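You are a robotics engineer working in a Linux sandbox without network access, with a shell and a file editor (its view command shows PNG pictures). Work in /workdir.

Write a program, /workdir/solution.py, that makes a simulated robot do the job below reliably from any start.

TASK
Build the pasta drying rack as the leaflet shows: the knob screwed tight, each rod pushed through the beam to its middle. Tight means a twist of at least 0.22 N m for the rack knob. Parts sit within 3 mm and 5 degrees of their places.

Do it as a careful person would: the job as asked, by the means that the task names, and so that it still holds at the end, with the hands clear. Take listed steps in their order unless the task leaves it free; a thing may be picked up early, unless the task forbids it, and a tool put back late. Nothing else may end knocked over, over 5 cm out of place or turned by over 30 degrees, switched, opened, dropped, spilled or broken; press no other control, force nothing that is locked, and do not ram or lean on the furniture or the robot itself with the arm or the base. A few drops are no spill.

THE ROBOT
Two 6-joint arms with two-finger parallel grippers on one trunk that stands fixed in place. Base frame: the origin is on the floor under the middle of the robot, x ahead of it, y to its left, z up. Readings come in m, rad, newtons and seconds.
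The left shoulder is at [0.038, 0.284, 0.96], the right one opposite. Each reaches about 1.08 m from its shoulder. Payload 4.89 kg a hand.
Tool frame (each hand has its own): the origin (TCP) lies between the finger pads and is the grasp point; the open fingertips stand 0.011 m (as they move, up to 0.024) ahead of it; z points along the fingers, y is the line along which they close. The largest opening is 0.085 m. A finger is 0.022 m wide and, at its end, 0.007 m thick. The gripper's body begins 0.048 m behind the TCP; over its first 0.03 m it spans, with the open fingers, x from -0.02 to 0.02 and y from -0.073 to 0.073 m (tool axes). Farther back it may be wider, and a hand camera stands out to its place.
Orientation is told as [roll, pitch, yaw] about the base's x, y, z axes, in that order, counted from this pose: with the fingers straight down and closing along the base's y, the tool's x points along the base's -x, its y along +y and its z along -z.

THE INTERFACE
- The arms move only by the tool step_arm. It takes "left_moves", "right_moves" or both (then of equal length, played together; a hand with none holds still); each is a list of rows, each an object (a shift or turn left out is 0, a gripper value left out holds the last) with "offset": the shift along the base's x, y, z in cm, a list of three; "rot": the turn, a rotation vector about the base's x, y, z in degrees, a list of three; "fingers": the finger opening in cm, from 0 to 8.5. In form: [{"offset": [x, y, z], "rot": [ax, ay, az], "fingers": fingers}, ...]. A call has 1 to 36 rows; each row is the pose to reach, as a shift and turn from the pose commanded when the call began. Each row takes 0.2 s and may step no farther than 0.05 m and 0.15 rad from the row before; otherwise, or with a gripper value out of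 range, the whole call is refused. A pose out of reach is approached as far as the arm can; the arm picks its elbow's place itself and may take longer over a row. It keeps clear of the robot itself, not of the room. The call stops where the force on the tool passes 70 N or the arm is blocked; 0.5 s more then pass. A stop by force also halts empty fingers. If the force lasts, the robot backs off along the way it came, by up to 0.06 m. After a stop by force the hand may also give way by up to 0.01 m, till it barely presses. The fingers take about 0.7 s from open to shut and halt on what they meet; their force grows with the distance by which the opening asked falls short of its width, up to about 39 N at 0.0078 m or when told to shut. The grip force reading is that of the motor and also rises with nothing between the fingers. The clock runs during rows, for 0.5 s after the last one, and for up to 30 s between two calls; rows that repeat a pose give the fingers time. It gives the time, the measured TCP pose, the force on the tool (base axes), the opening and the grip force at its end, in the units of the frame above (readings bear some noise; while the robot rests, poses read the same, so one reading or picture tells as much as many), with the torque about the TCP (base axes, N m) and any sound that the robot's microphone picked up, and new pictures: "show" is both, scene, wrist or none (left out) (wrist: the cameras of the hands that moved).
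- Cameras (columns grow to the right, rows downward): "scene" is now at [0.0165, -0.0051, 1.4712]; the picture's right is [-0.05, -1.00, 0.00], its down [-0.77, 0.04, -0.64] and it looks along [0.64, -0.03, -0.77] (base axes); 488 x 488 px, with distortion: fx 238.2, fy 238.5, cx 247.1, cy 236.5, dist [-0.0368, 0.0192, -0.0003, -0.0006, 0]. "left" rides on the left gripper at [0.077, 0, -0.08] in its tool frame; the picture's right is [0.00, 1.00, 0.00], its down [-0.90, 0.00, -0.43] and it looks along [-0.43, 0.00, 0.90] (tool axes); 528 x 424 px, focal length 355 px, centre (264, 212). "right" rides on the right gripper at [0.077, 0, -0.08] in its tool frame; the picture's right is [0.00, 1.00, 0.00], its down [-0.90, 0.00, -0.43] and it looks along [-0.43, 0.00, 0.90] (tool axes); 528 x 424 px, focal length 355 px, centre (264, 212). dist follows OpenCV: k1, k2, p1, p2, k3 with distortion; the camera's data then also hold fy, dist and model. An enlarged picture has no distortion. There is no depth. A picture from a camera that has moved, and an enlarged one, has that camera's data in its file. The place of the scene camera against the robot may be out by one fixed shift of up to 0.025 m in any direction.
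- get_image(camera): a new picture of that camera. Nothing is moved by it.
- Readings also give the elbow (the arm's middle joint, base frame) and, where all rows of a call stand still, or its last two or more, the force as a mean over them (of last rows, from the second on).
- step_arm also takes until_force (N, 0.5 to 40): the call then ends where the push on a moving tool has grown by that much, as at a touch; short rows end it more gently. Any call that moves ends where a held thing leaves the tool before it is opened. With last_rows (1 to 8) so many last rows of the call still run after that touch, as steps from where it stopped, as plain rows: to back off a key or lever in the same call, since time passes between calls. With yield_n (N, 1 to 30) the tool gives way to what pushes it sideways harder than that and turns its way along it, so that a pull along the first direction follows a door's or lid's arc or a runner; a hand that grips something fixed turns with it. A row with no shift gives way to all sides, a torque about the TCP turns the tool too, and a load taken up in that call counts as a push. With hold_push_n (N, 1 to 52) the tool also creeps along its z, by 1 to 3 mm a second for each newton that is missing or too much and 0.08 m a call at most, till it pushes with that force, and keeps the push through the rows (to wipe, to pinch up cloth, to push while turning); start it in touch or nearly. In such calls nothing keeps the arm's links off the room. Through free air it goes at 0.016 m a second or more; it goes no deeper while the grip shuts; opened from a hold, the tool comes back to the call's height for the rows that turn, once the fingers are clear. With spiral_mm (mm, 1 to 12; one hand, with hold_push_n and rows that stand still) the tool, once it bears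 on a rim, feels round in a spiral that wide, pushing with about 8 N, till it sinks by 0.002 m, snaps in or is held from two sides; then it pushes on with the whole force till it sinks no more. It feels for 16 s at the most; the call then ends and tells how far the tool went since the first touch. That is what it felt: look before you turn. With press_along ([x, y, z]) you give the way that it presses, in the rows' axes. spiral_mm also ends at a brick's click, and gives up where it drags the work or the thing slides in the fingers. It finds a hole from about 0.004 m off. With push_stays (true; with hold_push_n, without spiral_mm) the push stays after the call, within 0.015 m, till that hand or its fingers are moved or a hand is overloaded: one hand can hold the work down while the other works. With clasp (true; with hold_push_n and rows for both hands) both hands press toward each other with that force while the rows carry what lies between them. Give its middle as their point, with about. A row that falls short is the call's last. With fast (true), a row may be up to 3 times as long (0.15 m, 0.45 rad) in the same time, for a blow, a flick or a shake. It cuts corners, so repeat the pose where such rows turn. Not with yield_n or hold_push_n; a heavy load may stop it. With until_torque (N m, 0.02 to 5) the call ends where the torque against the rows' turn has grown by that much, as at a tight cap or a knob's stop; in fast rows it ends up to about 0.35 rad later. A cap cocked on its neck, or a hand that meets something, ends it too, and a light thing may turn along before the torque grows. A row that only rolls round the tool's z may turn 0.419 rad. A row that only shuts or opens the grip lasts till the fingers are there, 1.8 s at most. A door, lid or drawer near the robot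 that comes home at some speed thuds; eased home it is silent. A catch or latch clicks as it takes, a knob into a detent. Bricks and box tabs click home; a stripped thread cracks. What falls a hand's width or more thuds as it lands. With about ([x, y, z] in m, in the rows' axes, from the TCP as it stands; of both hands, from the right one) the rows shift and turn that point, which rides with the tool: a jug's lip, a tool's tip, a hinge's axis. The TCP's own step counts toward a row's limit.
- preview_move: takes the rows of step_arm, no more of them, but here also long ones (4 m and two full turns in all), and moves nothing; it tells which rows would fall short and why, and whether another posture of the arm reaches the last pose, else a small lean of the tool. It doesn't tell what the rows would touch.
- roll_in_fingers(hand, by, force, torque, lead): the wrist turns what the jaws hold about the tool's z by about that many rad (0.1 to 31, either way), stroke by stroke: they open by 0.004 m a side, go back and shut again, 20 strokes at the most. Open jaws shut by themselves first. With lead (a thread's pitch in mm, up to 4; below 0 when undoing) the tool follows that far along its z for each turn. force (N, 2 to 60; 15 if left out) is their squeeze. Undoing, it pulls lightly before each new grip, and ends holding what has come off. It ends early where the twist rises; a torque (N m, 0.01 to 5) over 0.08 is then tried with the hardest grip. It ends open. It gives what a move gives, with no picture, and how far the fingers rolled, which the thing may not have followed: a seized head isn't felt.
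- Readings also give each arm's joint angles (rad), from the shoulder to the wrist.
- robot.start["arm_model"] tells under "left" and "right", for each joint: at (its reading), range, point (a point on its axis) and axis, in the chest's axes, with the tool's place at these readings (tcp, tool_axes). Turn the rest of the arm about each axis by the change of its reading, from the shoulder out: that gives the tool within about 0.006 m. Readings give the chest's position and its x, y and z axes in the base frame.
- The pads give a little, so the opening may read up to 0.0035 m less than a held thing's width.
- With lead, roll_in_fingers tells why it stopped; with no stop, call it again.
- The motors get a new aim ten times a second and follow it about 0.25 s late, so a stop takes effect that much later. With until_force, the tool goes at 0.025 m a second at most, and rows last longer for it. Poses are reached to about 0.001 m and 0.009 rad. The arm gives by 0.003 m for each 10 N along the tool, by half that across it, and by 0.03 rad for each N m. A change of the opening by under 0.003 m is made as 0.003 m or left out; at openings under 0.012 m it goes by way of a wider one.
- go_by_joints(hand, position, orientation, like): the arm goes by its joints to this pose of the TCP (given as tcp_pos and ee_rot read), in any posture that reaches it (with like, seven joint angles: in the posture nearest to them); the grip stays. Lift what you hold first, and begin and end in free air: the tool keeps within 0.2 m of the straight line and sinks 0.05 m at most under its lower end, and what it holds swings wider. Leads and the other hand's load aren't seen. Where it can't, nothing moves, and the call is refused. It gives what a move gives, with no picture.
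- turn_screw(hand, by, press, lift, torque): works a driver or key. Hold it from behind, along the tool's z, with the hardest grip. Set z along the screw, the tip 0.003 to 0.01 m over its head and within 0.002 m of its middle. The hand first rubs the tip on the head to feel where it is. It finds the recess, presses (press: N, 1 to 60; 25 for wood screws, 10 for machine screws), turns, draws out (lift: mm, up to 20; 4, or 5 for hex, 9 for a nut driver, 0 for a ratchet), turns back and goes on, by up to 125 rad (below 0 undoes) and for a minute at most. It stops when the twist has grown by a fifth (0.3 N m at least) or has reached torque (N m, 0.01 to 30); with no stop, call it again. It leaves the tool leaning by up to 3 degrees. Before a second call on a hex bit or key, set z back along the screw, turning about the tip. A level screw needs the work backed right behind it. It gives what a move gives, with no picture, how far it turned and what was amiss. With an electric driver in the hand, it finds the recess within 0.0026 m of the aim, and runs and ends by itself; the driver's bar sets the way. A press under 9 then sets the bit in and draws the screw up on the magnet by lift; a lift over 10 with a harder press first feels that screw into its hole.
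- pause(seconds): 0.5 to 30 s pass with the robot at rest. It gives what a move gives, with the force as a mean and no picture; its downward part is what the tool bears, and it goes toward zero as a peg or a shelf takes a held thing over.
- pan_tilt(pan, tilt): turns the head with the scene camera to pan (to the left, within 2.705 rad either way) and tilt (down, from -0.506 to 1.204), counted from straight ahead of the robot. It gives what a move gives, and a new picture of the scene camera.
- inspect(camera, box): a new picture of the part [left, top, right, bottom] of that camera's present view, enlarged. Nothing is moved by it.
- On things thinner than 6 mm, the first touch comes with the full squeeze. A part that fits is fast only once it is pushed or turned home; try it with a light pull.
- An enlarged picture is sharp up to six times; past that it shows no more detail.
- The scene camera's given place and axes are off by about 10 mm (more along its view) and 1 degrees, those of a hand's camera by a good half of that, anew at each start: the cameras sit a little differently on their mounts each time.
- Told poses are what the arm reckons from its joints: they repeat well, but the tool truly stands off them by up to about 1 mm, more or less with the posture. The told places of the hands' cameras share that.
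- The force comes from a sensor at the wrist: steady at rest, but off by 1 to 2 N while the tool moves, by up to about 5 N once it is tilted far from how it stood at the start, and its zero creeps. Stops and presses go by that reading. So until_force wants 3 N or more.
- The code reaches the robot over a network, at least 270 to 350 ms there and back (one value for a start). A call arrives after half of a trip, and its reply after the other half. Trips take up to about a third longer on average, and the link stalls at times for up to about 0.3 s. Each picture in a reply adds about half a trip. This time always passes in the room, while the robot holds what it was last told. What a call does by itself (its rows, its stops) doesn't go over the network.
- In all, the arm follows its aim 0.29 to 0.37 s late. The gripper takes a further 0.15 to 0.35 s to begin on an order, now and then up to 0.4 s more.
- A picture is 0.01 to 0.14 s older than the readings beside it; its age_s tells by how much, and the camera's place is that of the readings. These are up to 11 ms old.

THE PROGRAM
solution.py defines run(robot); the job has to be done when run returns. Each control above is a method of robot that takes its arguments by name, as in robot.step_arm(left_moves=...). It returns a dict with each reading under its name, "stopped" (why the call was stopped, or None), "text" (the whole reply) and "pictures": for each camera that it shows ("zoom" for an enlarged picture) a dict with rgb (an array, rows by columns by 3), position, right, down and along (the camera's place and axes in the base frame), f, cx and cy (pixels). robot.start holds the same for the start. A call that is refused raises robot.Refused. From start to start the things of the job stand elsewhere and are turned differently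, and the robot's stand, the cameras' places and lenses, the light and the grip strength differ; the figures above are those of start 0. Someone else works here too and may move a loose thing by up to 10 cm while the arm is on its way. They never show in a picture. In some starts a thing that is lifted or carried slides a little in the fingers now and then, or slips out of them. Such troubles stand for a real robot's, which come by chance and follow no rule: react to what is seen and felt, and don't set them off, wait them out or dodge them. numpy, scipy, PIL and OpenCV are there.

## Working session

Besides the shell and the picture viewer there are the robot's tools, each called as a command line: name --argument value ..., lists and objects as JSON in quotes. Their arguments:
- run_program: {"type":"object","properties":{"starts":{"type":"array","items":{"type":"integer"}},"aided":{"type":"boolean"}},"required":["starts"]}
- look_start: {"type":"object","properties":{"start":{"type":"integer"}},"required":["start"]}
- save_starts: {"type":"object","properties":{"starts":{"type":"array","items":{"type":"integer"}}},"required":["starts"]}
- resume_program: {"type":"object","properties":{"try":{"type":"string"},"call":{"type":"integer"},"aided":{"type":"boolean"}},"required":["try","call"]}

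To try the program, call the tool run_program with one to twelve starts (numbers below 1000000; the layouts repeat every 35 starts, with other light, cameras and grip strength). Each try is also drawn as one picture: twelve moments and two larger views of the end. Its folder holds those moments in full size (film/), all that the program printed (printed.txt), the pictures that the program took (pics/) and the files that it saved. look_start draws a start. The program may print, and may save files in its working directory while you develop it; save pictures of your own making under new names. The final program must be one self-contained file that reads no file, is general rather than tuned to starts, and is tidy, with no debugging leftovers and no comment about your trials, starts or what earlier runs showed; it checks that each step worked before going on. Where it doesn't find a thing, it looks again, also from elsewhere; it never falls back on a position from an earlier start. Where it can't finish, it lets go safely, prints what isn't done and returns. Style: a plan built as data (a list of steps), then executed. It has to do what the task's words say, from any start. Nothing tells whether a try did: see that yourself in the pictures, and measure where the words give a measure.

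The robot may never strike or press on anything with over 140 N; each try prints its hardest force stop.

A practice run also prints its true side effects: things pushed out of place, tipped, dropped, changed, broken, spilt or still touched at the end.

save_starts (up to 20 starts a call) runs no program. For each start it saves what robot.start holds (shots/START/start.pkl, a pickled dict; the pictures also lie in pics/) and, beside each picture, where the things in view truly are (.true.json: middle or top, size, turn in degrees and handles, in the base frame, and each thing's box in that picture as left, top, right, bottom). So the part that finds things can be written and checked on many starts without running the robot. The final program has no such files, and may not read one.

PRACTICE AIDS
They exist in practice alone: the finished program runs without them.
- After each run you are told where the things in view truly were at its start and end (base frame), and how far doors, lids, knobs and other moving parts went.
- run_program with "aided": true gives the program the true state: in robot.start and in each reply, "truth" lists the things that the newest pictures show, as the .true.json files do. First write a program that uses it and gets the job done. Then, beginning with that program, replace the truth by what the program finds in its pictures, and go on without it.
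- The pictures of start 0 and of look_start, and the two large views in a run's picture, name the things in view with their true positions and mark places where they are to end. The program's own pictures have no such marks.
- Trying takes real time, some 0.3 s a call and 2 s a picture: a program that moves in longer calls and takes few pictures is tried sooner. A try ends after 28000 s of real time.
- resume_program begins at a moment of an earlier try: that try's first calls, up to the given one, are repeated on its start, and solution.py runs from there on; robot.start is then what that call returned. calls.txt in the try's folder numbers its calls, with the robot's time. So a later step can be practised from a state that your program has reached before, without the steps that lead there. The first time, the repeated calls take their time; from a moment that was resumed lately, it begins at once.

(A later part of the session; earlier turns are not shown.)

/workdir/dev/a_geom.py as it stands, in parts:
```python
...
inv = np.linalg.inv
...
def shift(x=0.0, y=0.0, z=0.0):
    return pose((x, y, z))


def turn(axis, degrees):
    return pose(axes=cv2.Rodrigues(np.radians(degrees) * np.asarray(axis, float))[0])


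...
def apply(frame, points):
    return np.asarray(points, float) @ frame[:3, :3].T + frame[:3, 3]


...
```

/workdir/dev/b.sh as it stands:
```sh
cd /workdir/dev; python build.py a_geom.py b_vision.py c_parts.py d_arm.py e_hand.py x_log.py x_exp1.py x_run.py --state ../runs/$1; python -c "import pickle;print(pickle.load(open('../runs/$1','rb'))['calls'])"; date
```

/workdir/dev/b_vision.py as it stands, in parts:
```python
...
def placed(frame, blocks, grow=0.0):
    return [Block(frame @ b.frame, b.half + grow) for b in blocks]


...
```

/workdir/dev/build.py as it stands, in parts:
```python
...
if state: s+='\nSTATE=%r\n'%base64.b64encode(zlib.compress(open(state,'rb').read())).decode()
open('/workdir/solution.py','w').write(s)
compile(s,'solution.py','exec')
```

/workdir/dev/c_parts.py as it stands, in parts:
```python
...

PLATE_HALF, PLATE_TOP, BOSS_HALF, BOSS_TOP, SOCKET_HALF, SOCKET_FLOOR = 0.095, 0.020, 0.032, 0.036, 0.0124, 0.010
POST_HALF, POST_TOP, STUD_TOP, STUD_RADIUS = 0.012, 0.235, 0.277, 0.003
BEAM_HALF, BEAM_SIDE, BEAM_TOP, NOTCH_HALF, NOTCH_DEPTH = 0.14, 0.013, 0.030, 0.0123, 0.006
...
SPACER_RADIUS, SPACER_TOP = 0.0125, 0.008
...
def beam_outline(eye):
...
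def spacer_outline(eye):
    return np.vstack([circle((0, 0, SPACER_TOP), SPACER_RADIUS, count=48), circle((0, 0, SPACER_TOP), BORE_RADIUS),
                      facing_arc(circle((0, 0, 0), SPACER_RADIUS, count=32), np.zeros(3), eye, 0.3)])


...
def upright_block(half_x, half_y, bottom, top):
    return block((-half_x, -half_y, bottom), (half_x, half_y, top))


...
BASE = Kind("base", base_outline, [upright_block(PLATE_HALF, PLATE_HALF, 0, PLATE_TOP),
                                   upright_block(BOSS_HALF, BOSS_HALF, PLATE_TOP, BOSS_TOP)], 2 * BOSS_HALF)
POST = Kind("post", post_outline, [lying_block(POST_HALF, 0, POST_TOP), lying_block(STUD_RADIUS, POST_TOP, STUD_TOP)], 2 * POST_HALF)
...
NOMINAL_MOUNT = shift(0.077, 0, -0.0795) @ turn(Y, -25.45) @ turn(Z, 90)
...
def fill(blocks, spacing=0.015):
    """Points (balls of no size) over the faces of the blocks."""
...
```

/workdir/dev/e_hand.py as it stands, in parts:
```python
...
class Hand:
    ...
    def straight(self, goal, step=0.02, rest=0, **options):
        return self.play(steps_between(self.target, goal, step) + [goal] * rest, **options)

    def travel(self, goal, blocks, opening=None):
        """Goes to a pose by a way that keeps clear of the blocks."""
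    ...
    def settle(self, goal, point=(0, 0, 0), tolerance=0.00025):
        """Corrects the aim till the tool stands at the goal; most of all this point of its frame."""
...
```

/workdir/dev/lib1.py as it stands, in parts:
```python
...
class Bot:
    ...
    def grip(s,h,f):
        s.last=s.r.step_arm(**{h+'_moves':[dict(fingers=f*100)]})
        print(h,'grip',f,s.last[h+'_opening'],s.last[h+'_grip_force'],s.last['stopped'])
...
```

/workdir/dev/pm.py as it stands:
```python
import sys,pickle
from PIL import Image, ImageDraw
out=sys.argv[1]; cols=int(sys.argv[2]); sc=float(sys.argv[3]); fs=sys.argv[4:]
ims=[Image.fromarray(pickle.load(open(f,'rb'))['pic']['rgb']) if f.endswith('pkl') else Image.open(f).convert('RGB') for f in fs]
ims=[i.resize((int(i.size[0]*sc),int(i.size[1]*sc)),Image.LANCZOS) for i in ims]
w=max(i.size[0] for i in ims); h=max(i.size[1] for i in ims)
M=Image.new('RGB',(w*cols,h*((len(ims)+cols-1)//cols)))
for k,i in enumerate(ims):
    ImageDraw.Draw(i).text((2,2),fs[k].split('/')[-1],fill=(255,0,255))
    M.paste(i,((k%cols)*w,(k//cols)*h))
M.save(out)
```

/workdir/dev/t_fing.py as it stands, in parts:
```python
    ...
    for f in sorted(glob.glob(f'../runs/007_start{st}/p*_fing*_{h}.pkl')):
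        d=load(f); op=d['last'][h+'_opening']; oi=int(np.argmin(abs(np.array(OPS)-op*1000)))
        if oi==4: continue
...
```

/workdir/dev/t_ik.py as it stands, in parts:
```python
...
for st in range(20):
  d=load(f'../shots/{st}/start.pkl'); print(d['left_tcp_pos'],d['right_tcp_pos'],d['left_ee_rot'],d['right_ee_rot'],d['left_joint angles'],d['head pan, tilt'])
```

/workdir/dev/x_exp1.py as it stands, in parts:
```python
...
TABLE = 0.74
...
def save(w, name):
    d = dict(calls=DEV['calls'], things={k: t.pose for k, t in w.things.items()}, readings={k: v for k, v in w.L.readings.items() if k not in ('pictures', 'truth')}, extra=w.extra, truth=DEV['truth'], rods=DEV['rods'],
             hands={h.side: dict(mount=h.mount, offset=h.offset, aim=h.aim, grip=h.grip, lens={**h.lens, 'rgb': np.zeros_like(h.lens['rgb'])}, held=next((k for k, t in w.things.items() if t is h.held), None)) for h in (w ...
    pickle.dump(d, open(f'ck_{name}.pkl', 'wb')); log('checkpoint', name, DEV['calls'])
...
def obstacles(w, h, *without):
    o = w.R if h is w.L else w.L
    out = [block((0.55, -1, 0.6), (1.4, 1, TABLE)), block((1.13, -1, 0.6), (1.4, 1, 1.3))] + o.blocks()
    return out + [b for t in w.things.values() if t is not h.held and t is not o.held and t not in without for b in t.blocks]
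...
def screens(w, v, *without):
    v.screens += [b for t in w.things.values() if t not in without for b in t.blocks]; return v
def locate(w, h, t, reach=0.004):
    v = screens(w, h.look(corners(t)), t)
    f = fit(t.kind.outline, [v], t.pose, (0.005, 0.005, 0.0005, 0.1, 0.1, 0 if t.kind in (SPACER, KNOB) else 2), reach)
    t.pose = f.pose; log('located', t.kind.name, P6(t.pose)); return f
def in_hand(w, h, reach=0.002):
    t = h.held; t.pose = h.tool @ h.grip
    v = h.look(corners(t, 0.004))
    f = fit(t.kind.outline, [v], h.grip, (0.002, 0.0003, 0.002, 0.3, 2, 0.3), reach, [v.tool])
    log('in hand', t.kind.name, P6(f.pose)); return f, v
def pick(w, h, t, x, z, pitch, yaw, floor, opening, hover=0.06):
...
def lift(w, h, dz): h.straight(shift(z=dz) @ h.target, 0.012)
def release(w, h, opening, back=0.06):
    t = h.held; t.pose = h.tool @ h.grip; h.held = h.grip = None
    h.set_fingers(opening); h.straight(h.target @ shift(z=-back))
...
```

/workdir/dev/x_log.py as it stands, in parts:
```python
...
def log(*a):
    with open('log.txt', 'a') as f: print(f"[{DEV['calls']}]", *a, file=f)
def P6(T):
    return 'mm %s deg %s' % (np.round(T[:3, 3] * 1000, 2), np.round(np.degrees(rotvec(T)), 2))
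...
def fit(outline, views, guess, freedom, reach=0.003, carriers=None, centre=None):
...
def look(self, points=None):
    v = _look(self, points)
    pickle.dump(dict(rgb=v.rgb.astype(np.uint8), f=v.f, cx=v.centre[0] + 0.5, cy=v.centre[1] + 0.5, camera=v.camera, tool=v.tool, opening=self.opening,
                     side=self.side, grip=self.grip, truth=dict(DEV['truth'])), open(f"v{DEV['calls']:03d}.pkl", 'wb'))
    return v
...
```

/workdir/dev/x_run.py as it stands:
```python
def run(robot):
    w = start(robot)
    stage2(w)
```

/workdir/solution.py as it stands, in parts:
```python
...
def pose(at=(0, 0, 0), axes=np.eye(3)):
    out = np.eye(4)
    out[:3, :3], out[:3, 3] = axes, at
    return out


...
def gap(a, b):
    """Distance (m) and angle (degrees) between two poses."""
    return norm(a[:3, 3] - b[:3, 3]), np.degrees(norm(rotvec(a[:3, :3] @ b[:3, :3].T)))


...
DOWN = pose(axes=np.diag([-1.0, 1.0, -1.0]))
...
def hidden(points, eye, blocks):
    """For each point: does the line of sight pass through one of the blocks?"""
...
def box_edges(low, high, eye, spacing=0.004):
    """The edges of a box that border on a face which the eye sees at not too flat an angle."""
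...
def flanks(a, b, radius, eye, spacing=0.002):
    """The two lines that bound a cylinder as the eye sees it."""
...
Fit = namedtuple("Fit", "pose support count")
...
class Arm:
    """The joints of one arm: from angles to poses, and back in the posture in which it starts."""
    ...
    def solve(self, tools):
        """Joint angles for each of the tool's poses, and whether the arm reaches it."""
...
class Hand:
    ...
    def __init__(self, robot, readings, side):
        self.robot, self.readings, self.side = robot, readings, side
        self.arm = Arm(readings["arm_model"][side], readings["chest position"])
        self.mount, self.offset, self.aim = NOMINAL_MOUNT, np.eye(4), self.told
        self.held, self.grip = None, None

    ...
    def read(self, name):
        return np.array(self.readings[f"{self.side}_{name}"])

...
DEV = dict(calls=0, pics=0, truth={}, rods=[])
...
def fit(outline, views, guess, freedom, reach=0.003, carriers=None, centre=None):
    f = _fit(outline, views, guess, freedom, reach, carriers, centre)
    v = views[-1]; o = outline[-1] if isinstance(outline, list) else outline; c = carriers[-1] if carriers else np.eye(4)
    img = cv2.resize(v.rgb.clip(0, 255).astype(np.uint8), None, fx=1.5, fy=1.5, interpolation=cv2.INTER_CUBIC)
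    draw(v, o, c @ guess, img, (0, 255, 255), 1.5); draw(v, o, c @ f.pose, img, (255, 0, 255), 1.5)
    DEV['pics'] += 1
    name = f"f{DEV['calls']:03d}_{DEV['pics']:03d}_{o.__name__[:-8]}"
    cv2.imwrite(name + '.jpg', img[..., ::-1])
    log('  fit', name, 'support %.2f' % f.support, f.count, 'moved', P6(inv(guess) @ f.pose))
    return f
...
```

```bash
cd /workdir; tail -24 runs/009_start0/log.txt | cut -c1-220 ; head -3 runs/009_start0/calls.txt;tail -2 runs/009_start0/calls.txt; python dev/pm.py pics/m.png 2 1 $(ls runs/009_start0/f*_{post,base}.jpg | sort | tail -4)
```

```text
[43]     step_arm {'left_moves': 7, 'until_force': 4} t 86.0 at [ 0.74   -0.0207  0.7804] F [ 0.6 -0.3 -4.6] M [0.05 0.03 0.  ] o 0.0641 39.0 stopped in row 7 (left hand): the force on the tool changed by as much as w
[43] put stopped in row 7 (left hand): the force on the tool changed by as much as was asked; the commanded pose now lies on the row's line, as far along as the tool got mm [-0.02  0.22 -0.14] deg [-0.06  0.01  0.1 ]
[44]     step_arm {'left_moves': 1} t 87.5 at [ 0.74   -0.0207  0.7806] F [-0.2 -0.1  0.8] M [ 0.02 -0.04 -0.01] o 0.0851 0.1 
[45]     step_arm {'left_moves': 3} t 89.1 at [ 0.7399 -0.0207  0.8404] F [-0.7  0.1 -0.4] M [-0.01 -0.1  -0.01] o 0.0851 0.1 
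[45] checkpoint moved 45
[46]     step_arm {'left_moves': 18} t 93.7 at [0.9179 0.3341 0.8084] F [-0.9 -1.2 -1.1] M [ 0.24 -0.12 -0.03] o 0.0851 0.1 
[47]   fit f047_007_post support 1.00 184 moved mm [-1.44 -0.39 -0.72] deg [-0.    0.05  0.12]
[47] located post mm [929.74 471.47 751.28] deg [  0.04   0.04 -94.88]
[48]     step_arm {'left_moves': 2} t 95.7 at [0.9199 0.3522 0.7906] F [-1.3 -1.1 -1. ] M [ 0.21 -0.13 -0.07] o 0.0451 0.0 
[49]     step_arm {'left_moves': 4, 'until_force': 6} t 98.4 at [0.9212 0.3763 0.766 ] F [-1.2 -0.9 -1.3] M [ 0.24 -0.15 -0.08] o 0.0451 0.1 
[49] grasp miss mm [ 0.02 -0.31 -0.4 ] deg [-0.08 -0.12 -0.  ] None
[50]     step_arm {'left_moves': 1} t 100.2 at [0.9211 0.3762 0.7662] F [-0.6 -0.9 -1. ] M [ 0.23 -0.09 -0.02] o 0.0241 38.8 
[50] closed miss mm [ 0.08 -0.4  -0.62] deg [-0.06 -0.07 -0.08]
[50] grip mm [56.58  0.   77.98] deg [  0.   135.07   0.  ]
[51]   fit f051_008_post support 1.00 88 moved mm [-0.04 -0.23 -0.32] deg [ 0.03 -0.53  0.17]
[51] in hand post mm [56.38 -0.23 78.23] deg [  0.21 134.53   0.05]
[52]     step_arm {'left_moves': 6} t 102.8 at [0.9218 0.3766 0.8258] F [-0.6 -1.  -2.7] M [ 0.33 -0.09 -0.03] o 0.0241 38.7 
[53]     step_arm {'left_moves': 25} t 108.8 at [ 0.7304 -0.0085  0.9021] F [-0.4 -1.5  0.5] M [0.31 0.09 0.12] o 0.0241 38.6 
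[54]     step_arm {'left_moves': 4} t 110.7 at [ 0.7307 -0.0083  0.8842] F [-0.7 -1.3  1.2] M [0.36 0.11 0.12] o 0.0241 38.9 
[55]   fit f055_009_post support 1.00 88 moved mm [ 0.1  -0.15 -0.27] deg [ 0.03 -0.48  0.1 ]
[55] in hand post mm [56.31 -0.15 78.1 ] deg [  0.13 134.59   0.02]
[56]   fit f056_010_base support 0.95 185 moved mm [-0.67 -0.01 -0.77] deg [-0.04  0.    0.29]
[56] located base mm [739.56 -19.49 739.23] deg [ -0.04   0.02 -49.71]
[56] checkpoint hover 56
1 3.0 s step_arm
2 5.8 s step_arm
3 6.2 s get_image
55 111.0 s inspect
56 111.5 s get_image
```

View /workdir/pics/m.png

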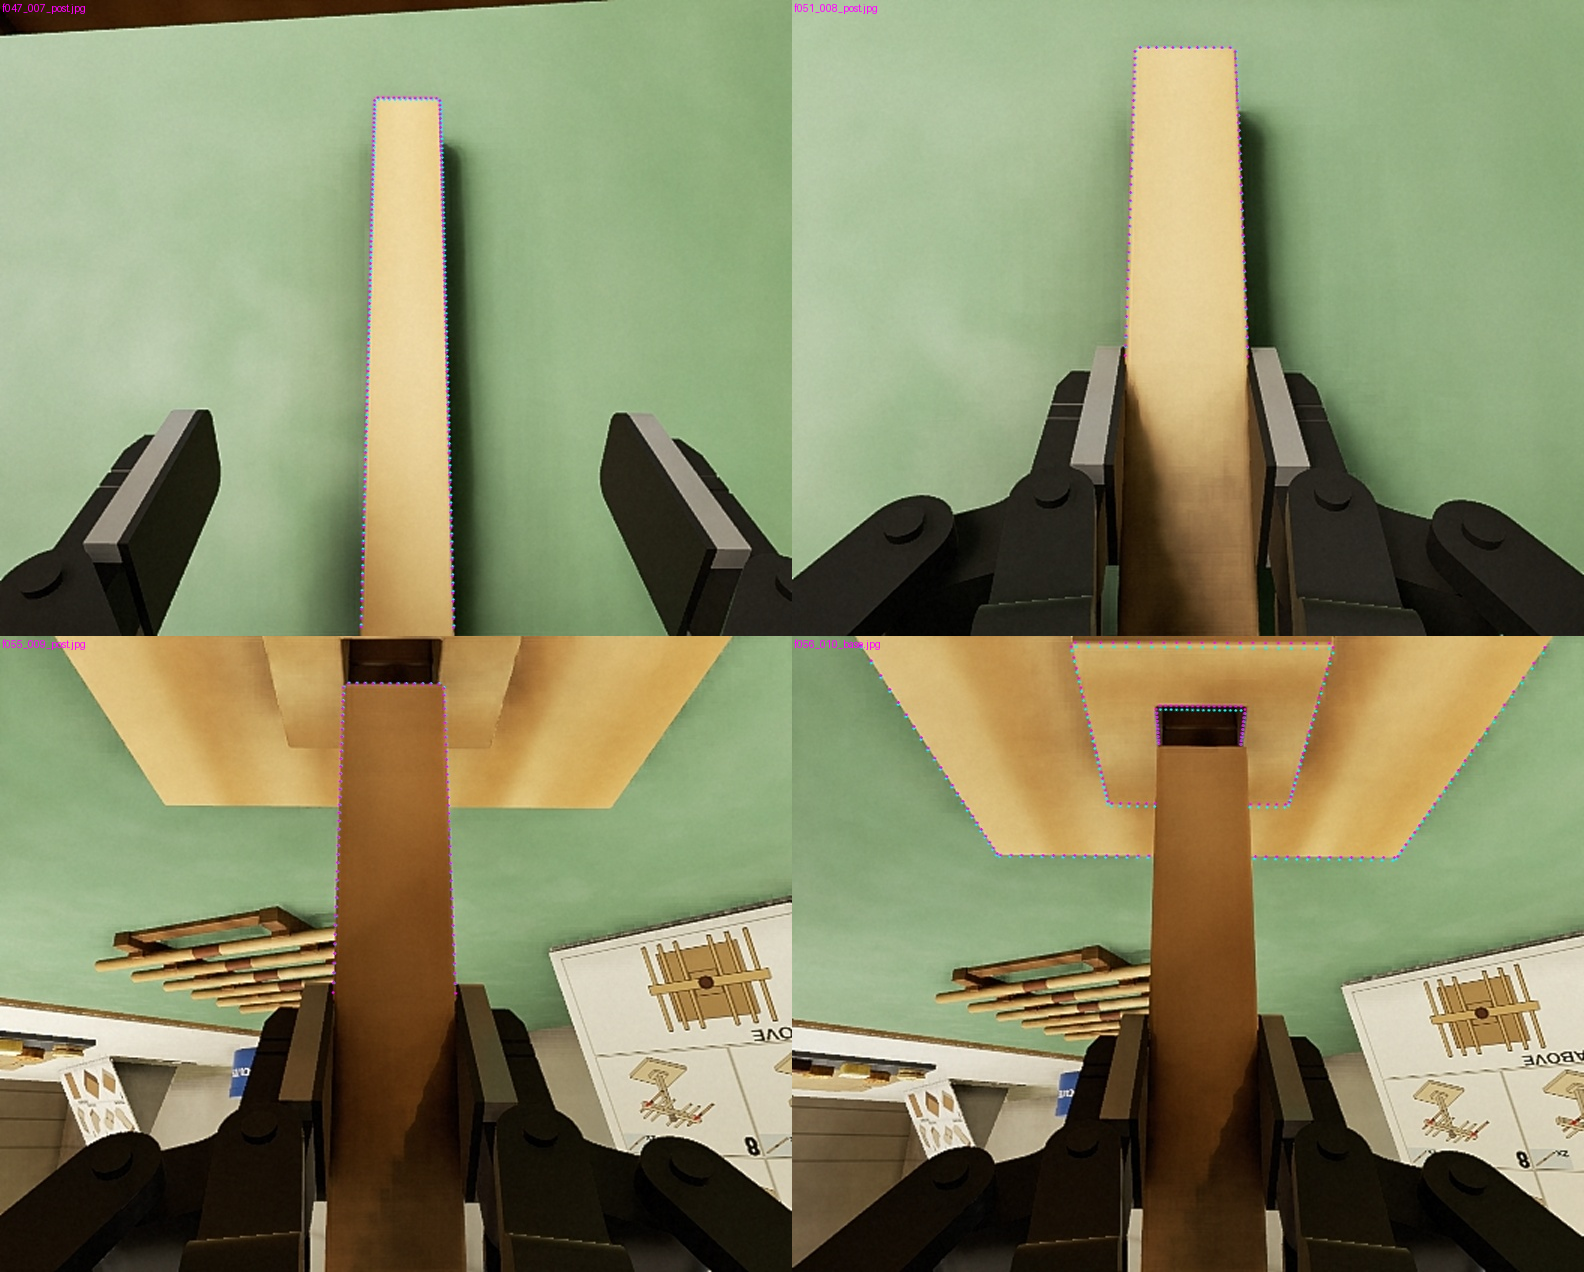

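View /workdir/runs/009_start0/film.png

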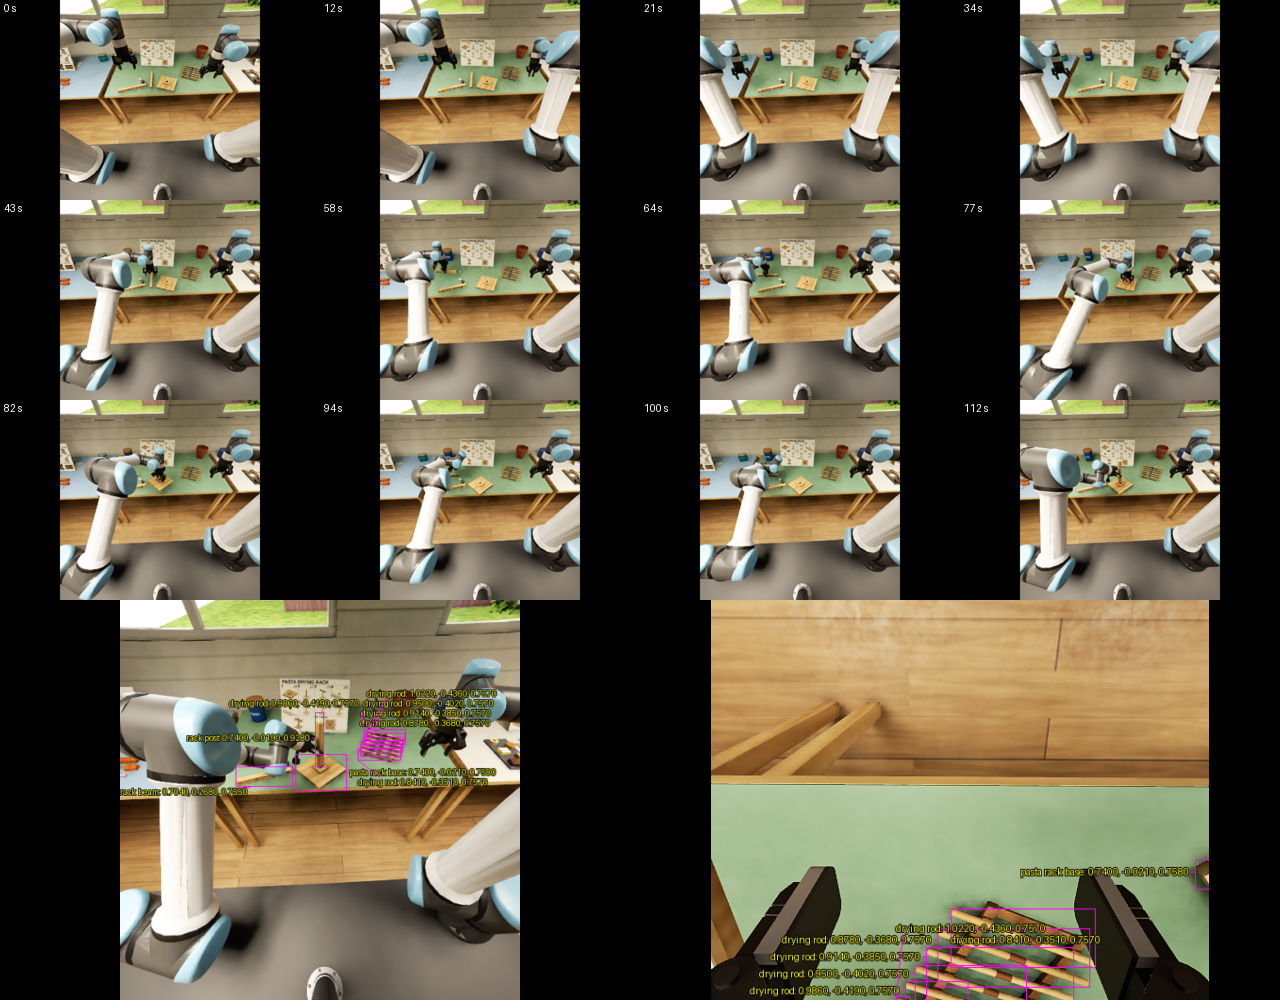

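```bash
cd /workdir/dev; cat >> x_exp1.py <<'E'
def stage3(w):
    L, R, T = w.L, w.R, w.things
    post, base = T['post'], T['base']
    def both():
        v = L.look()
        f = fit(POST.outline, [v], L.grip, (0.002, 0.0003, 0.002, 0.3, 2, 0.3), 0.002, [v.tool])
        v.screens += placed(v.tool @ f.pose, POST.blocks, 0.001)
        b = fit(BASE.outline, [v], base.pose, (0.003, 0.003, 0.002, 0.2, 0.2, 1), 0.002)
        log('foot in socket', P6(inv(b.pose) @ v.tool @ f.pose @ turn(Y, 90)))
        return f, b
    f, b = both(); L.grip, base.pose = f.pose, b.pose
    seat = lambda z: base.pose @ shift(z=z) @ turn(Y, -90) @ inv(L.grip)
    L.settle(seat(BOSS_TOP + 0.003), L.grip[:3, 3])
    both()
    s = L.straight(seat(0.0), 0.003, until_force=5)
    log('foot', P6(inv(base.pose) @ L.tool @ L.grip @ turn(Y, 90)))
    both()
    for F in (8, 15):
        s = L.straight(shift(z=-0.015) @ L.target, 0.002, until_force=F)
        log('foot', P6(inv(base.pose) @ L.tool @ L.grip @ turn(Y, 90)))
    both()
    release(w, L, 0.06, 0.06)
    post.pose = base.pose @ shift(z=SOCKET_FLOOR) @ turn(Y, -90)
    locate(w, L, base)
    save(w, 'post')
    beam = T['beam']
    beam.pose = beam.pose @ turn(Z, 180)
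    pick(w, L, beam, 0, 0.02, 0, 0, TABLE + 0.008, 0.045)
    lift(w, L, 0.06)
    top = base.pose @ shift(z=SOCKET_FLOOR + POST_TOP)
    over = top @ shift(z=STUD_TOP - POST_TOP + 0.008) @ inv(L.grip)
    L.travel(over @ shift(-0.04, 0.045, -0.01), obstacles(w, L))
    vs = []
    for side in (1, -1):
        L.straight(over @ shift(-0.04, side * 0.045, 0), rest=3)
        beam.pose = L.tool @ L.grip
        if side == 1: in_hand(w, L)
        vs.append(screens(w, L.look(apply(top, [(-0.02, -0.02, -0.02), (0.02, 0.02, 0.05)])), post))
        fit(POST.outline, vs[-1:], post.pose, (0.003, 0.003, 0.003, 1, 0.2, 0.2), 0.003)
    f = fit(POST.outline, vs, post.pose, (0.003, 0.003, 0.003, 1, 0.2, 0.2), 0.003)
    w.extra['top'] = f.pose @ turn(Y, 90) @ shift(z=POST_TOP)
    log('top', P6(w.extra['top']), 'vs base', P6(inv(base.pose) @ w.extra['top']))
    save(w, 'beamhover')
E
sed -i 's/stage2/stage3/' x_run.py; sh b.sh 009_start0/ck_hover.pkl
```

```text
56
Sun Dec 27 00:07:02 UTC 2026
```

resume_program --try "009_start0" --call 56 --aided true

```text
start 0: the program crashed; ended at 147 s after 22 calls; force stops 0; side effects: pr beam is still touched; picture: runs/010_start0/film.png
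truly, at the start (base frame, m): pasta rack base middle [0.76, -0.092, 0.758], turned -21.0 degrees; rack post middle [0.839, 0.074, 0.752], turned -92.0 degrees; rack beam middle [0.704, 0.268, 0.755], turned 105.0 degrees; spacer ring middle [0.847, 0.205, 0.744], turned -158.0 degrees; drying rod middle [0.841, -0.351, 0.757], turned -25.0 degrees; drying rod middle [0.878, -0.368, 0.757], turned -25.0 degrees; drying rod middle [0.914, -0.385, 0.757], turned -25.0 degrees; drying rod middle [0.95, -0.402, 0.757], turned -25.0 degrees; drying rod middle [0.986, -0.419, 0.757], turned -25.0 degrees; drying rod middle [1.022, -0.436, 0.757], turned -25.0 degrees; rack knob middle [0.796, 0.165, 0.753], turned -165.0 degrees
truly, at the end (base frame, m): pasta rack base middle [0.74, -0.02, 0.758], turned -50.0 degrees; rack post middle [0.739, -0.02, 0.884], turned -140.0 degrees; rack beam middle [0.703, 0.268, 0.815], turned 105.0 degrees; drying rod middle [0.841, -0.351, 0.757], turned -25.0 degrees; drying rod middle [0.878, -0.368, 0.757], turned -25.0 degrees; drying rod middle [0.914, -0.385, 0.757], turned -25.0 degrees; drying rod middle [0.95, -0.402, 0.757], turned -25.0 degrees; drying rod middle [0.986, -0.419, 0.757], turned -25.0 degrees; drying rod middle [1.022, -0.436, 0.757], turned -25.0 degrees
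Traceback (most recent call last):
  File "solution.py", line 934, in run
    stage3(w)
    ~~~~~~^^^
  File "solution.py", line 920, in stage3
    L.travel(over @ shift(-0.04, 0.045, -0.01), obstacles(w, L))
    ~~~~~~~~^^^^^^^^^^^^^^^^^^^^^^^^^^^^^^^^^^^^^^^^^^^^^^^^^^^^
  File "solution.py", line 673, in travel
    raise Trouble(f"the {self.side} arm doesn't reach there")
<run_path>.Trouble: the left arm doesn't reach there
```

```bash
cd /workdir; cat runs/010_start0/log.txt | cut -c1-240 ; python dev/pm.py pics/m.png 3 0.66 $(ls runs/010_start0/f*.jpg | sort | tail -12)
```

```text
[57]   fit f057_001_post support 1.00 87 moved mm [ 0.22 -0.2  -0.13] deg [ 0.02 -0.25  0.13]
[57]   fit f057_002_base support 0.98 180 moved mm [0.39 0.09 0.07] deg [-0.03 -0.01  0.01]
[57] foot in socket mm [-0.47  0.38 49.99] deg [-0.21  0.11 -0.21]
[58]     step_arm {'left_moves': 3} t 114.0 at [ 0.7308 -0.0095  0.8732] F [-0.5 -1.6  1.6] M [0.41 0.16 0.13] o 0.0241 38.7 
[59]     step_arm {'left_moves': 3} t 115.6 at [ 0.7306 -0.0087  0.873 ] F [-0.6 -1.8  1.4] M [0.41 0.13 0.16] o 0.0241 38.8 
[60]     step_arm {'left_moves': 3} t 117.1 at [ 0.7312 -0.0088  0.8738] F [-0.3 -1.7  1.2] M [0.39 0.14 0.13] o 0.0241 38.2 
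[61]     step_arm {'left_moves': 3} t 118.7 at [ 0.7299 -0.0088  0.8731] F [-0.2 -1.3  0.9] M [0.33 0.14 0.1 ] o 0.0241 38.8 
[62]     step_arm {'left_moves': 3} t 120.3 at [ 0.7311 -0.0088  0.8728] F [-0.4 -1.3  0.8] M [0.32 0.12 0.11] o 0.0241 39.0 
[63]   fit f063_003_post support 1.00 86 moved mm [ 0.   -0.03 -0.01] deg [-0.01  0.01  0.05]
[63]   fit f063_004_base support 0.99 165 moved mm [ 0.1  -0.06  0.21] deg [-0.01  0.01 -0.01]
[63] foot in socket mm [-0.26  0.41 38.6 ] deg [-0.26  0.1  -0.21]
[64]     step_arm {'left_moves': 14, 'until_force': 5} t 124.6 at [ 0.7305 -0.0097  0.8405] F [ 0.  -1.7  2.3] M [0.34 0.12 0.11] o 0.0241 38.9 stopped in row 14 (left hand): the force on the tool changed by as much as 
[64] foot mm [ 0.6  -0.18  6.58] deg [ 0.02 -0.18 -0.09]
[65]   fit f065_005_post support 0.65 88 moved mm [-1.94 -0.    0.33] deg [0.03 0.49 0.03]
[65]   fit f065_006_base support 1.00 162 moved mm [-0.17  0.08  0.02] deg [-0.02 -0.02 -0.09]
[65] foot in socket mm [ 0.51 -0.33  4.24] deg [-0.05  0.34 -0.05]
[66]     step_arm {'left_moves': 8, 'until_force': 8} t 126.9 at [ 0.7305 -0.0097  0.8404] F [ 0.3 -1.8  2.5] M [0.3  0.08 0.11] o 0.0241 38.5 stopped in row 5 (left hand): the force on the tool changed by as much as w
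[66] foot mm [ 0.66 -0.24  6.11] deg [-0.03 -0.17 -0.17]
[67]     step_arm {'left_moves': 8, 'until_force': 15} t 129.0 at [ 0.7305 -0.0097  0.8404] F [ 1.1 -2.2  2.7] M [0.21 0.03 0.09] o 0.0241 39.3 stopped in row 6 (left hand): the force on the tool changed by as much as w
[67] foot mm [ 0.85 -0.25  6.14] deg [-0.03 -0.29 -0.17]
[68]   fit f068_007_post support 0.64 88 moved mm [-2.05  0.01  0.25] deg [0.02 0.46 0.01]
[68]   fit f068_008_base support 0.99 163 moved mm [-0.29  0.09 -0.07] deg [ 0.01 -0.04 -0.12]
[68] foot in socket mm [ 0.73 -0.27  4.1 ] deg [-0.02  0.16 -0.02]
[69]     step_arm {'left_moves': 1} t 131.3 at [ 0.7305 -0.0096  0.84  ] F [-0.1 -1.1  2.2] M [0.33 0.14 0.07] o 0.0599 0.1 
[70]     step_arm {'left_moves': 4} t 133.1 at [0.7028 0.0229 0.8821] F [-0.8 -1.6  1.5] M [0.31 0.03 0.16] o 0.0599 0.0 
[71]   fit f071_009_base support 0.97 190 moved mm [-0.1  -0.14 -0.1 ] deg [ 0.01  0.02 -0.07]
[71] located base mm [739.71 -19.74 739.2 ] deg [ -0.05   0.03 -49.77]
[71] checkpoint post 71
[72]     step_arm {'left_moves': 12} t 137.0 at [0.7033 0.2677 0.8315] F [-0.5 -0.4  0.1] M [ 0.07 -0.06  0.  ] o 0.0851 0.1 
[73]   fit f073_010_beam support 1.00 169 moved mm [-0.71 -0.2   0.2 ] deg [ 0.   -0.    0.01]
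[73] located beam mm [703.62 268.64 740.2 ] deg [ -0.    -0.   -74.99]
[74]     step_arm {'left_moves': 2} t 138.9 at [0.7032 0.2673 0.8063] F [-0.7 -0.2  0.6] M [ 0.02 -0.11  0.01] o 0.0451 0.1 
[75]     step_arm {'left_moves': 4, 'until_force': 6} t 141.7 at [0.7034 0.2678 0.7718] F [-0.1  0.3  0.6] M [-0.03  0.02  0.  ] o 0.0451 0.0 
[75] grasp miss mm [-0.19 -0.11 -0.03] deg [-0.03  0.06  0.09] None
[76]     step_arm {'left_moves': 1} t 144.1 at [0.7034 0.2678 0.7719] F [0.1 0.2 0.5] M [-0.05  0.04 -0.04] o 0.026 39.3 
[76] closed miss mm [-0.19 -0.11 -0.13] deg [-0.03  0.06  0.09]
[76] grip mm [ 0.15  0.   31.82] deg [  0.   179.94   0.  ]
[77]   fit f077_011_beam support 1.00 89 moved mm [0.23 0.03 0.29] deg [-0.01 -0.05  0.18]
[77] in hand beam mm [-0.08  0.03 31.53] deg [  0.28 179.89   0.02]
[78]     step_arm {'left_moves': 6} t 146.8 at [0.7033 0.268  0.8314] F [ 0.  -0.3 -1.5] M [ 0.03  0.01 -0.01] o 0.026 39.3 
```

View /workdir/pics/m.png

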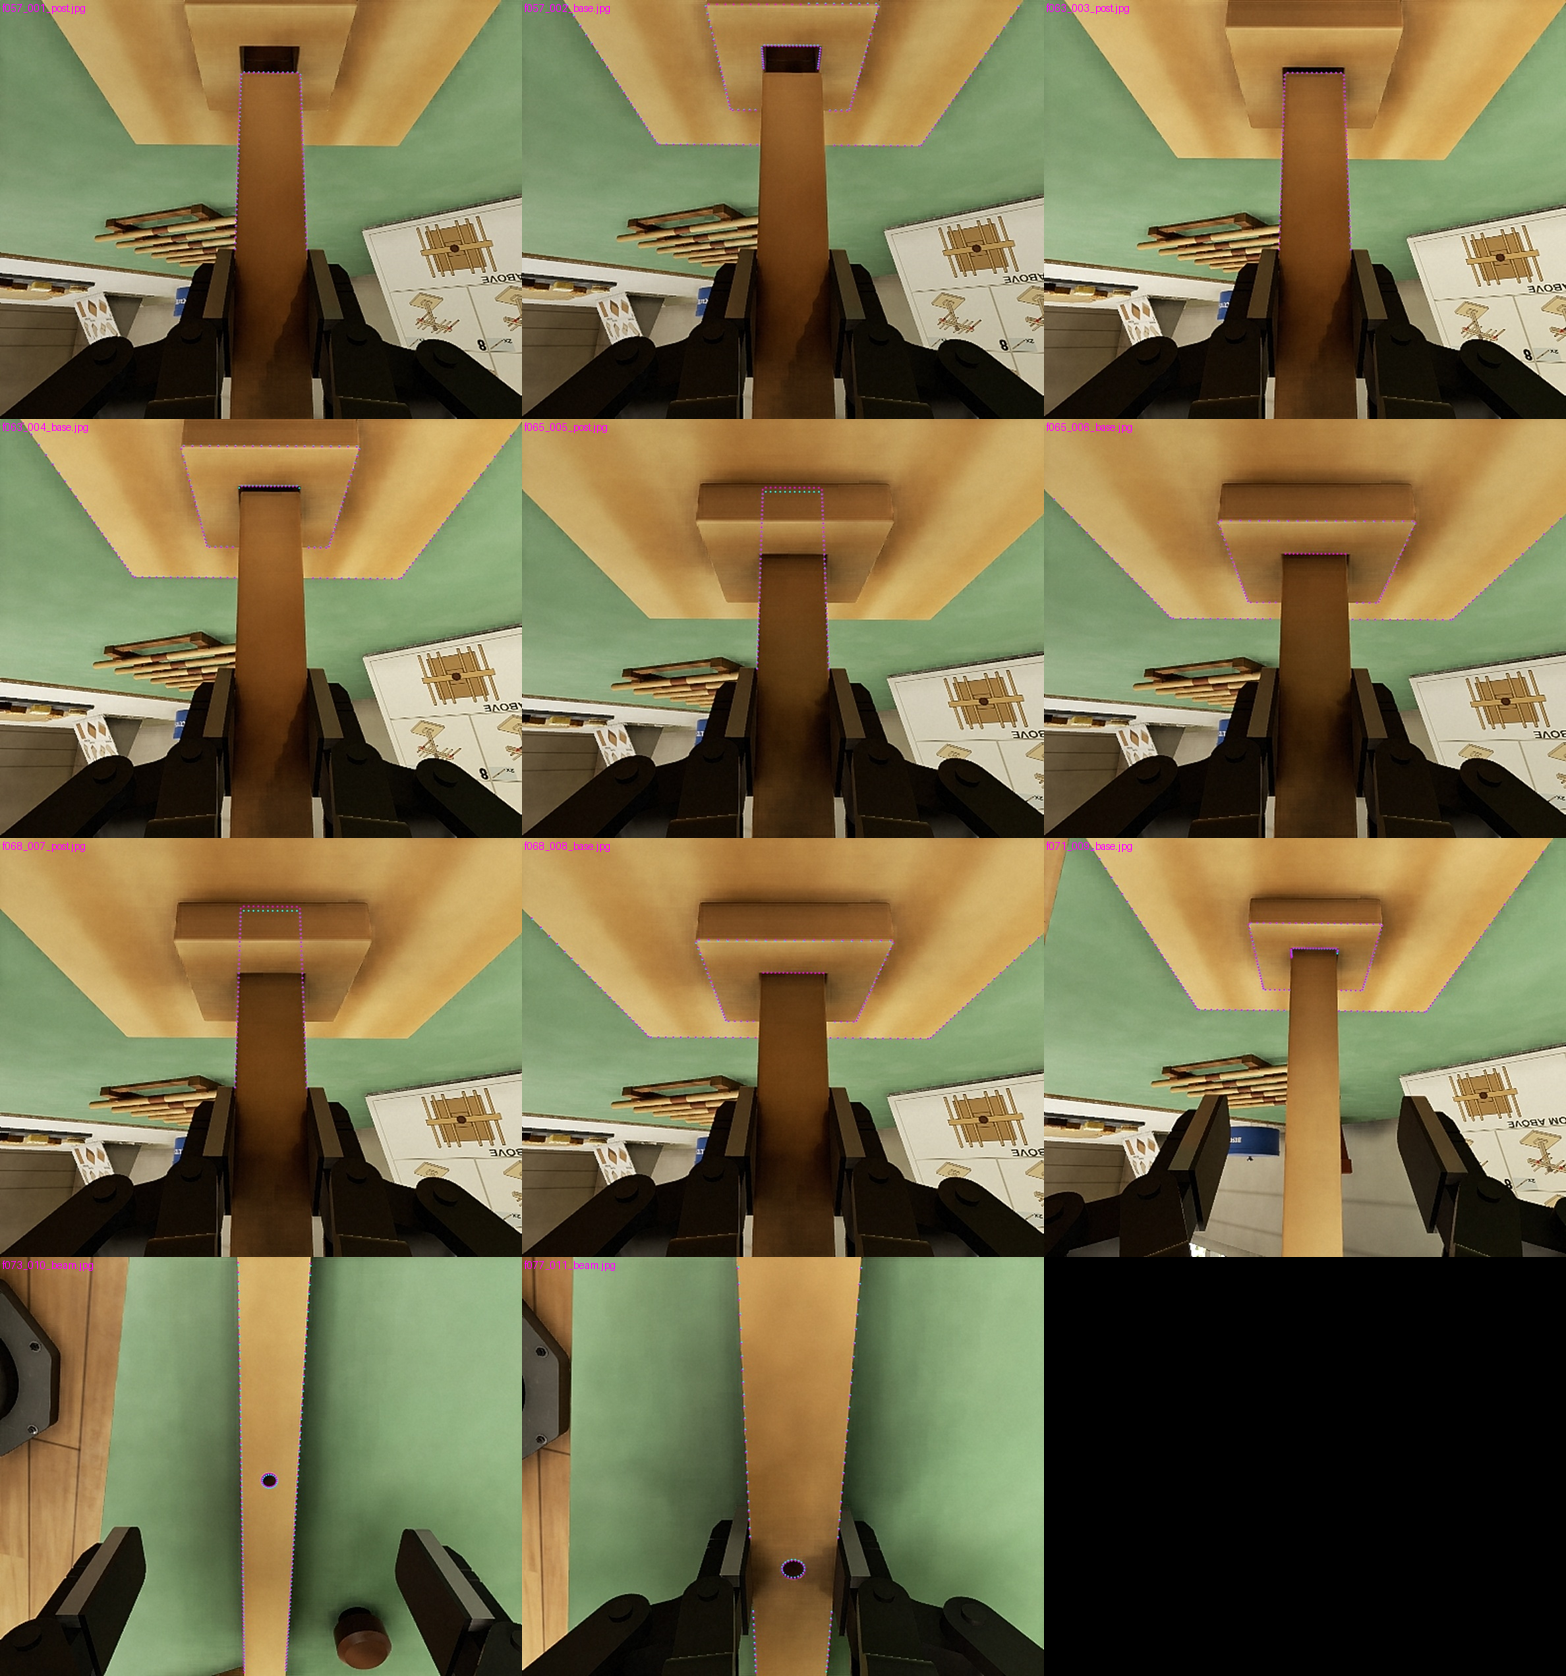

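```bash
cd /workdir/dev; sed -i 's/0.036, 0.0124, 0.010/0.036, 0.0124, 0.006/' c_parts.py
cat > dry.py <<'E'
"""Runs solution.py against a perfect kinematic robot without pictures."""
import sys,os,pickle,zlib,base64,numpy as np,cv2
from scipy.spatial.transform import Rotation
os.makedirs('/tmp/dry',exist_ok=True); os.chdir('/tmp/dry'); open('log.txt','w').close()
G={'__name__':'sol'}; exec(compile(open('/workdir/solution.py').read(),'solution.py','exec'),G)
globals().update({k:v for k,v in G.items() if not k.startswith('__')})
class Fake:
    class Refused(Exception): pass
    def __init__(s,rd):
        s.start=rd; s.rd=dict(rd); s.arm={h:Arm(rd['arm_model'][h],rd['chest position']) for h in('left','right')}
        s.T={h:pose(rd[h+'_tcp_pos'],Rotation.from_euler('xyz',rd[h+'_ee_rot']).as_matrix())@DOWN for h in s.arm}
    def reply(s,**k):
        for h,T in s.T.items():
            s.rd[h+'_tcp_pos']=T[:3,3].tolist(); s.rd[h+'_ee_rot']=Rotation.from_matrix((T@DOWN)[:3,:3]).as_euler('xyz').tolist()
            s.rd[h+'_joint angles']=np.insert(s.arm[h].solve([T])[0][0],2,0).tolist()
        return {**s.rd,'stopped':None,'text':'',**k}
    def step_arm(s,**kw):
        for h in s.T:
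            T0=s.T[h]; assert len(kw.get(h+'_moves',[]))<=36
            for r in kw.get(h+'_moves',[]):
                T=pose(T0[:3,3]+np.array(r.get('offset',[0,0,0]))/100,cv2.Rodrigues(np.radians(r.get('rot',[0.,0,0])))[0]@T0[:3,:3])
                d,a=gap(T,s.T[h]); assert d<0.05 and a<8.59,(d,a)
                q,ok=s.arm[h].solve([T])
                if not ok[0]: print('OUT OF REACH',h,T[:3,3],q,DEV['calls'])
                s.T[h]=T
                if 'fingers' in r: s.rd[h+'_opening']=max(r['fingers']/100,0.024 if r['fingers']==0 else 0)
        return s.reply()
    def pause(s,**kw): return s.reply()
    def roll_in_fingers(s,**kw): return s.reply()
    def pic(s,h):
        C=s.T[h]@NOMINAL_MOUNT
        return dict(rgb=np.zeros((424,528,3),np.uint8),f=355,cx=264,cy=212,position=C[:3,3],right=C[:3,0],down=C[:3,1],along=C[:3,2])
    def get_image(s,camera): return dict(pictures={camera:s.pic(camera)},text='',stopped=None)
    def inspect(s,camera,box): return dict(pictures={'zoom':s.pic(camera)},text='',stopped=None)
G['_fit']=lambda o,v,guess,*a:Fit(guess,1.0,100)
d=pickle.loads(zlib.decompress(base64.b64decode(G['STATE'])))
G['run'](Fake(d['readings'])); print('dry run done',DEV['calls'])
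E
python - <<'E'
s=open('x_exp1.py').read()
a=s.index("    beam = T['beam']")
s=s[:a]+'''def rack_top(n):
    def rack_outline(eye):
        # frame: middle of the post's top, x along the beam
        out, solid, z = [], [upright_block(0.0115, 0.0115, -0.2, -0.0005)], 0
        e = box_edges((-POST_HALF, -POST_HALF, -0.2), (POST_HALF, POST_HALF, 0), eye, 0.001); out.append(e[e[:, 2] > -0.03])
        if n >= 1:
            e = beam_outline(eye + NOTCH_DEPTH * Z) - np.r_[NOTCH_DEPTH * Z, 0, 0, 0]; out.append(e); z = BEAM_TOP - NOTCH_DEPTH
            solid.append(upright_block(0.139, 0.0125, -NOTCH_DEPTH + 0.0005, z - 0.0005))
        if n >= 2:
            out.append(spacer_outline(eye - z * Z) + np.r_[z * Z, 0, 0, 0]); z += SPACER_TOP
            solid.append(upright_block(0.0085, 0.0085, z - SPACER_TOP, z - 0.0005))
        out.append(flanks((z + 0.001) * Z, (STUD_TOP - POST_TOP - 0.001) * Z, STUD_RADIUS, eye, 0.0007))
        out = np.vstack(out)
        return out[~hidden(out[:, :3], eye, solid + [upright_block(0.002, 0.002, 0, STUD_TOP - POST_TOP)])]
    return rack_outline
def sight(w, h, n, over):
    top = w.extra['top']; vs = []
    h.travel(over @ shift(0, 0.05, -0.005), obstacles(w, h))
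    for side in (1, -1):
        h.straight(over @ shift(0, side * 0.05, 0), rest=3)
        if side == 1: h.grip = in_hand(w, h)[0].pose
        v = h.look(apply(top, fill([upright_block(0.025, 0.025, -0.015, 0.05)])[:, :3]))
        v.screens += placed(v.tool @ h.grip, h.held.kind.blocks, 0.001); vs.append(v)
        fit(rack_top(n), vs[-1:], top, (0.003, 0.003, 0.003, 0.2, 0.2, 1), 0.003)
    w.extra['top'] = fit(rack_top(n), vs, top, (0.003, 0.003, 0.003, 0.2, 0.2, 1), 0.003).pose
    log('top', P6(w.extra['top']), 'vs base', P6(inv(w.things['base'].pose) @ w.extra['top']))
    return w.extra['top']
def lower(w, h, seat, spin, dz):
    h.straight(seat @ shift(z=dz + 0.008) @ spin @ inv(h.grip))
    h.straight(seat @ shift(z=dz + 0.002) @ spin @ inv(h.grip), rest=2)
    log('above', P6(inv(seat @ spin) @ h.tool @ h.grip))
    h.straight(seat @ shift(z=-0.004) @ spin @ inv(h.grip), 0.003, until_force=5)
    log('down', P6(inv(seat @ spin) @ h.tool @ h.grip))
def stage4(w):
    L, R, T = w.L, w.R, w.things
    beam, base = T['beam'], T['base']
    T['post'].pose = base.pose @ shift(z=SOCKET_FLOOR) @ turn(Y, -90)
    beam.pose = beam.pose @ turn(Z, 180)
    pick(w, L, beam, 0, 0.02, -10, 0, TABLE + 0.008, 0.045)
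    lift(w, L, 0.06)
    w.extra['top'] = top = base.pose @ shift(z=SOCKET_FLOOR + POST_TOP)
    top = sight(w, L, 0, top @ shift(z=STUD_TOP - POST_TOP + 0.008) @ inv(L.grip))
    save(w, 'beamhover')
    lower(w, L, top @ shift(z=-NOTCH_DEPTH), np.eye(4), 0.048)
    L.straight(shift(z=-0.01) @ L.target, 0.002, until_force=12)
    log('pressed', P6(inv(top) @ L.tool @ L.grip))
    release(w, L, 0.05, 0.04)
    save(w, 'beam')
    t = T['spacer']; t.pose = pose(t.pose[:3, 3]) @ turn(Z, -20)
    pick(w, L, t, 0, 0.004, 0, 0, TABLE + 0.001, 0.04)
    lift(w, L, 0.06)
    top = sight(w, L, 1, top @ shift(z=STUD_TOP - POST_TOP + 0.015) @ turn(Z, 30) @ inv(L.grip))
    lower(w, L, top @ shift(z=0.024), turn(Z, 30), 0.018)
    release(w, L, 0.05, 0.04)
    save(w, 'spacer')
    t = T['knob']; t.pose = pose(t.pose[:3, 3]) @ turn(Z, -20)
    pick(w, L, t, 0, 0.016, 0, 0, TABLE + 0.006, 0.05)
    lift(w, L, 0.06)
    top = sight(w, L, 2, top @ shift(z=STUD_TOP - POST_TOP + 0.015) @ turn(Z, 30) @ inv(L.grip))
    lower(w, L, top @ shift(z=0.032), turn(Z, 30), 0.010)
    save(w, 'knobon')
'''
open('x_exp1.py','w').write(s)
E
sed -i 's/stage3/stage4/' x_run.py; sh b.sh 010_start0/ck_post.pkl; python dry.py
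```

```text
71
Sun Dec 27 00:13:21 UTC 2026
dry run done 125
```

resume_program --try "010_start0" --call 71 --aided true

```text
start 0: the program ran to its end; ended at 232 s after 53 calls; force stops 0; side effects: pr knob is still touched; picture: runs/011_start0/film.png
truly, at the start (base frame, m): pasta rack base middle [0.76, -0.092, 0.758], turned -21.0 degrees; rack post middle [0.839, 0.074, 0.752], turned -92.0 degrees; rack beam middle [0.704, 0.268, 0.755], turned 105.0 degrees; spacer ring middle [0.847, 0.205, 0.744], turned -158.0 degrees; drying rod middle [0.841, -0.351, 0.757], turned -25.0 degrees; drying rod middle [0.878, -0.368, 0.757], turned -25.0 degrees; drying rod middle [0.914, -0.385, 0.757], turned -25.0 degrees; drying rod middle [0.95, -0.402, 0.757], turned -25.0 degrees; drying rod middle [0.986, -0.419, 0.757], turned -25.0 degrees; drying rod middle [1.022, -0.436, 0.757], turned -25.0 degrees; rack knob middle [0.796, 0.165, 0.753], turned -165.0 degrees
truly, at the end (base frame, m): pasta rack base middle [0.74, -0.02, 0.758], turned -50.0 degrees; rack post middle [0.739, -0.021, 0.885], turned -140.0 degrees; rack beam middle [0.739, -0.021, 0.99], turned 130.0 degrees; spacer ring middle [0.738, -0.021, 1.01], turned -158.0 degrees; drying rod middle [0.841, -0.351, 0.757], turned -25.0 degrees; drying rod middle [0.878, -0.368, 0.757], turned -25.0 degrees; drying rod middle [0.914, -0.385, 0.757], turned -25.0 degrees; drying rod middle [0.95, -0.402, 0.757], turned -25.0 degrees; drying rod middle [0.986, -0.419, 0.757], turned -25.0 degrees; drying rod middle [1.022, -0.436, 0.757], turned -25.0 degrees; rack knob middle [0.738, -0.021, 1.033], turned -166.0 degrees
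```

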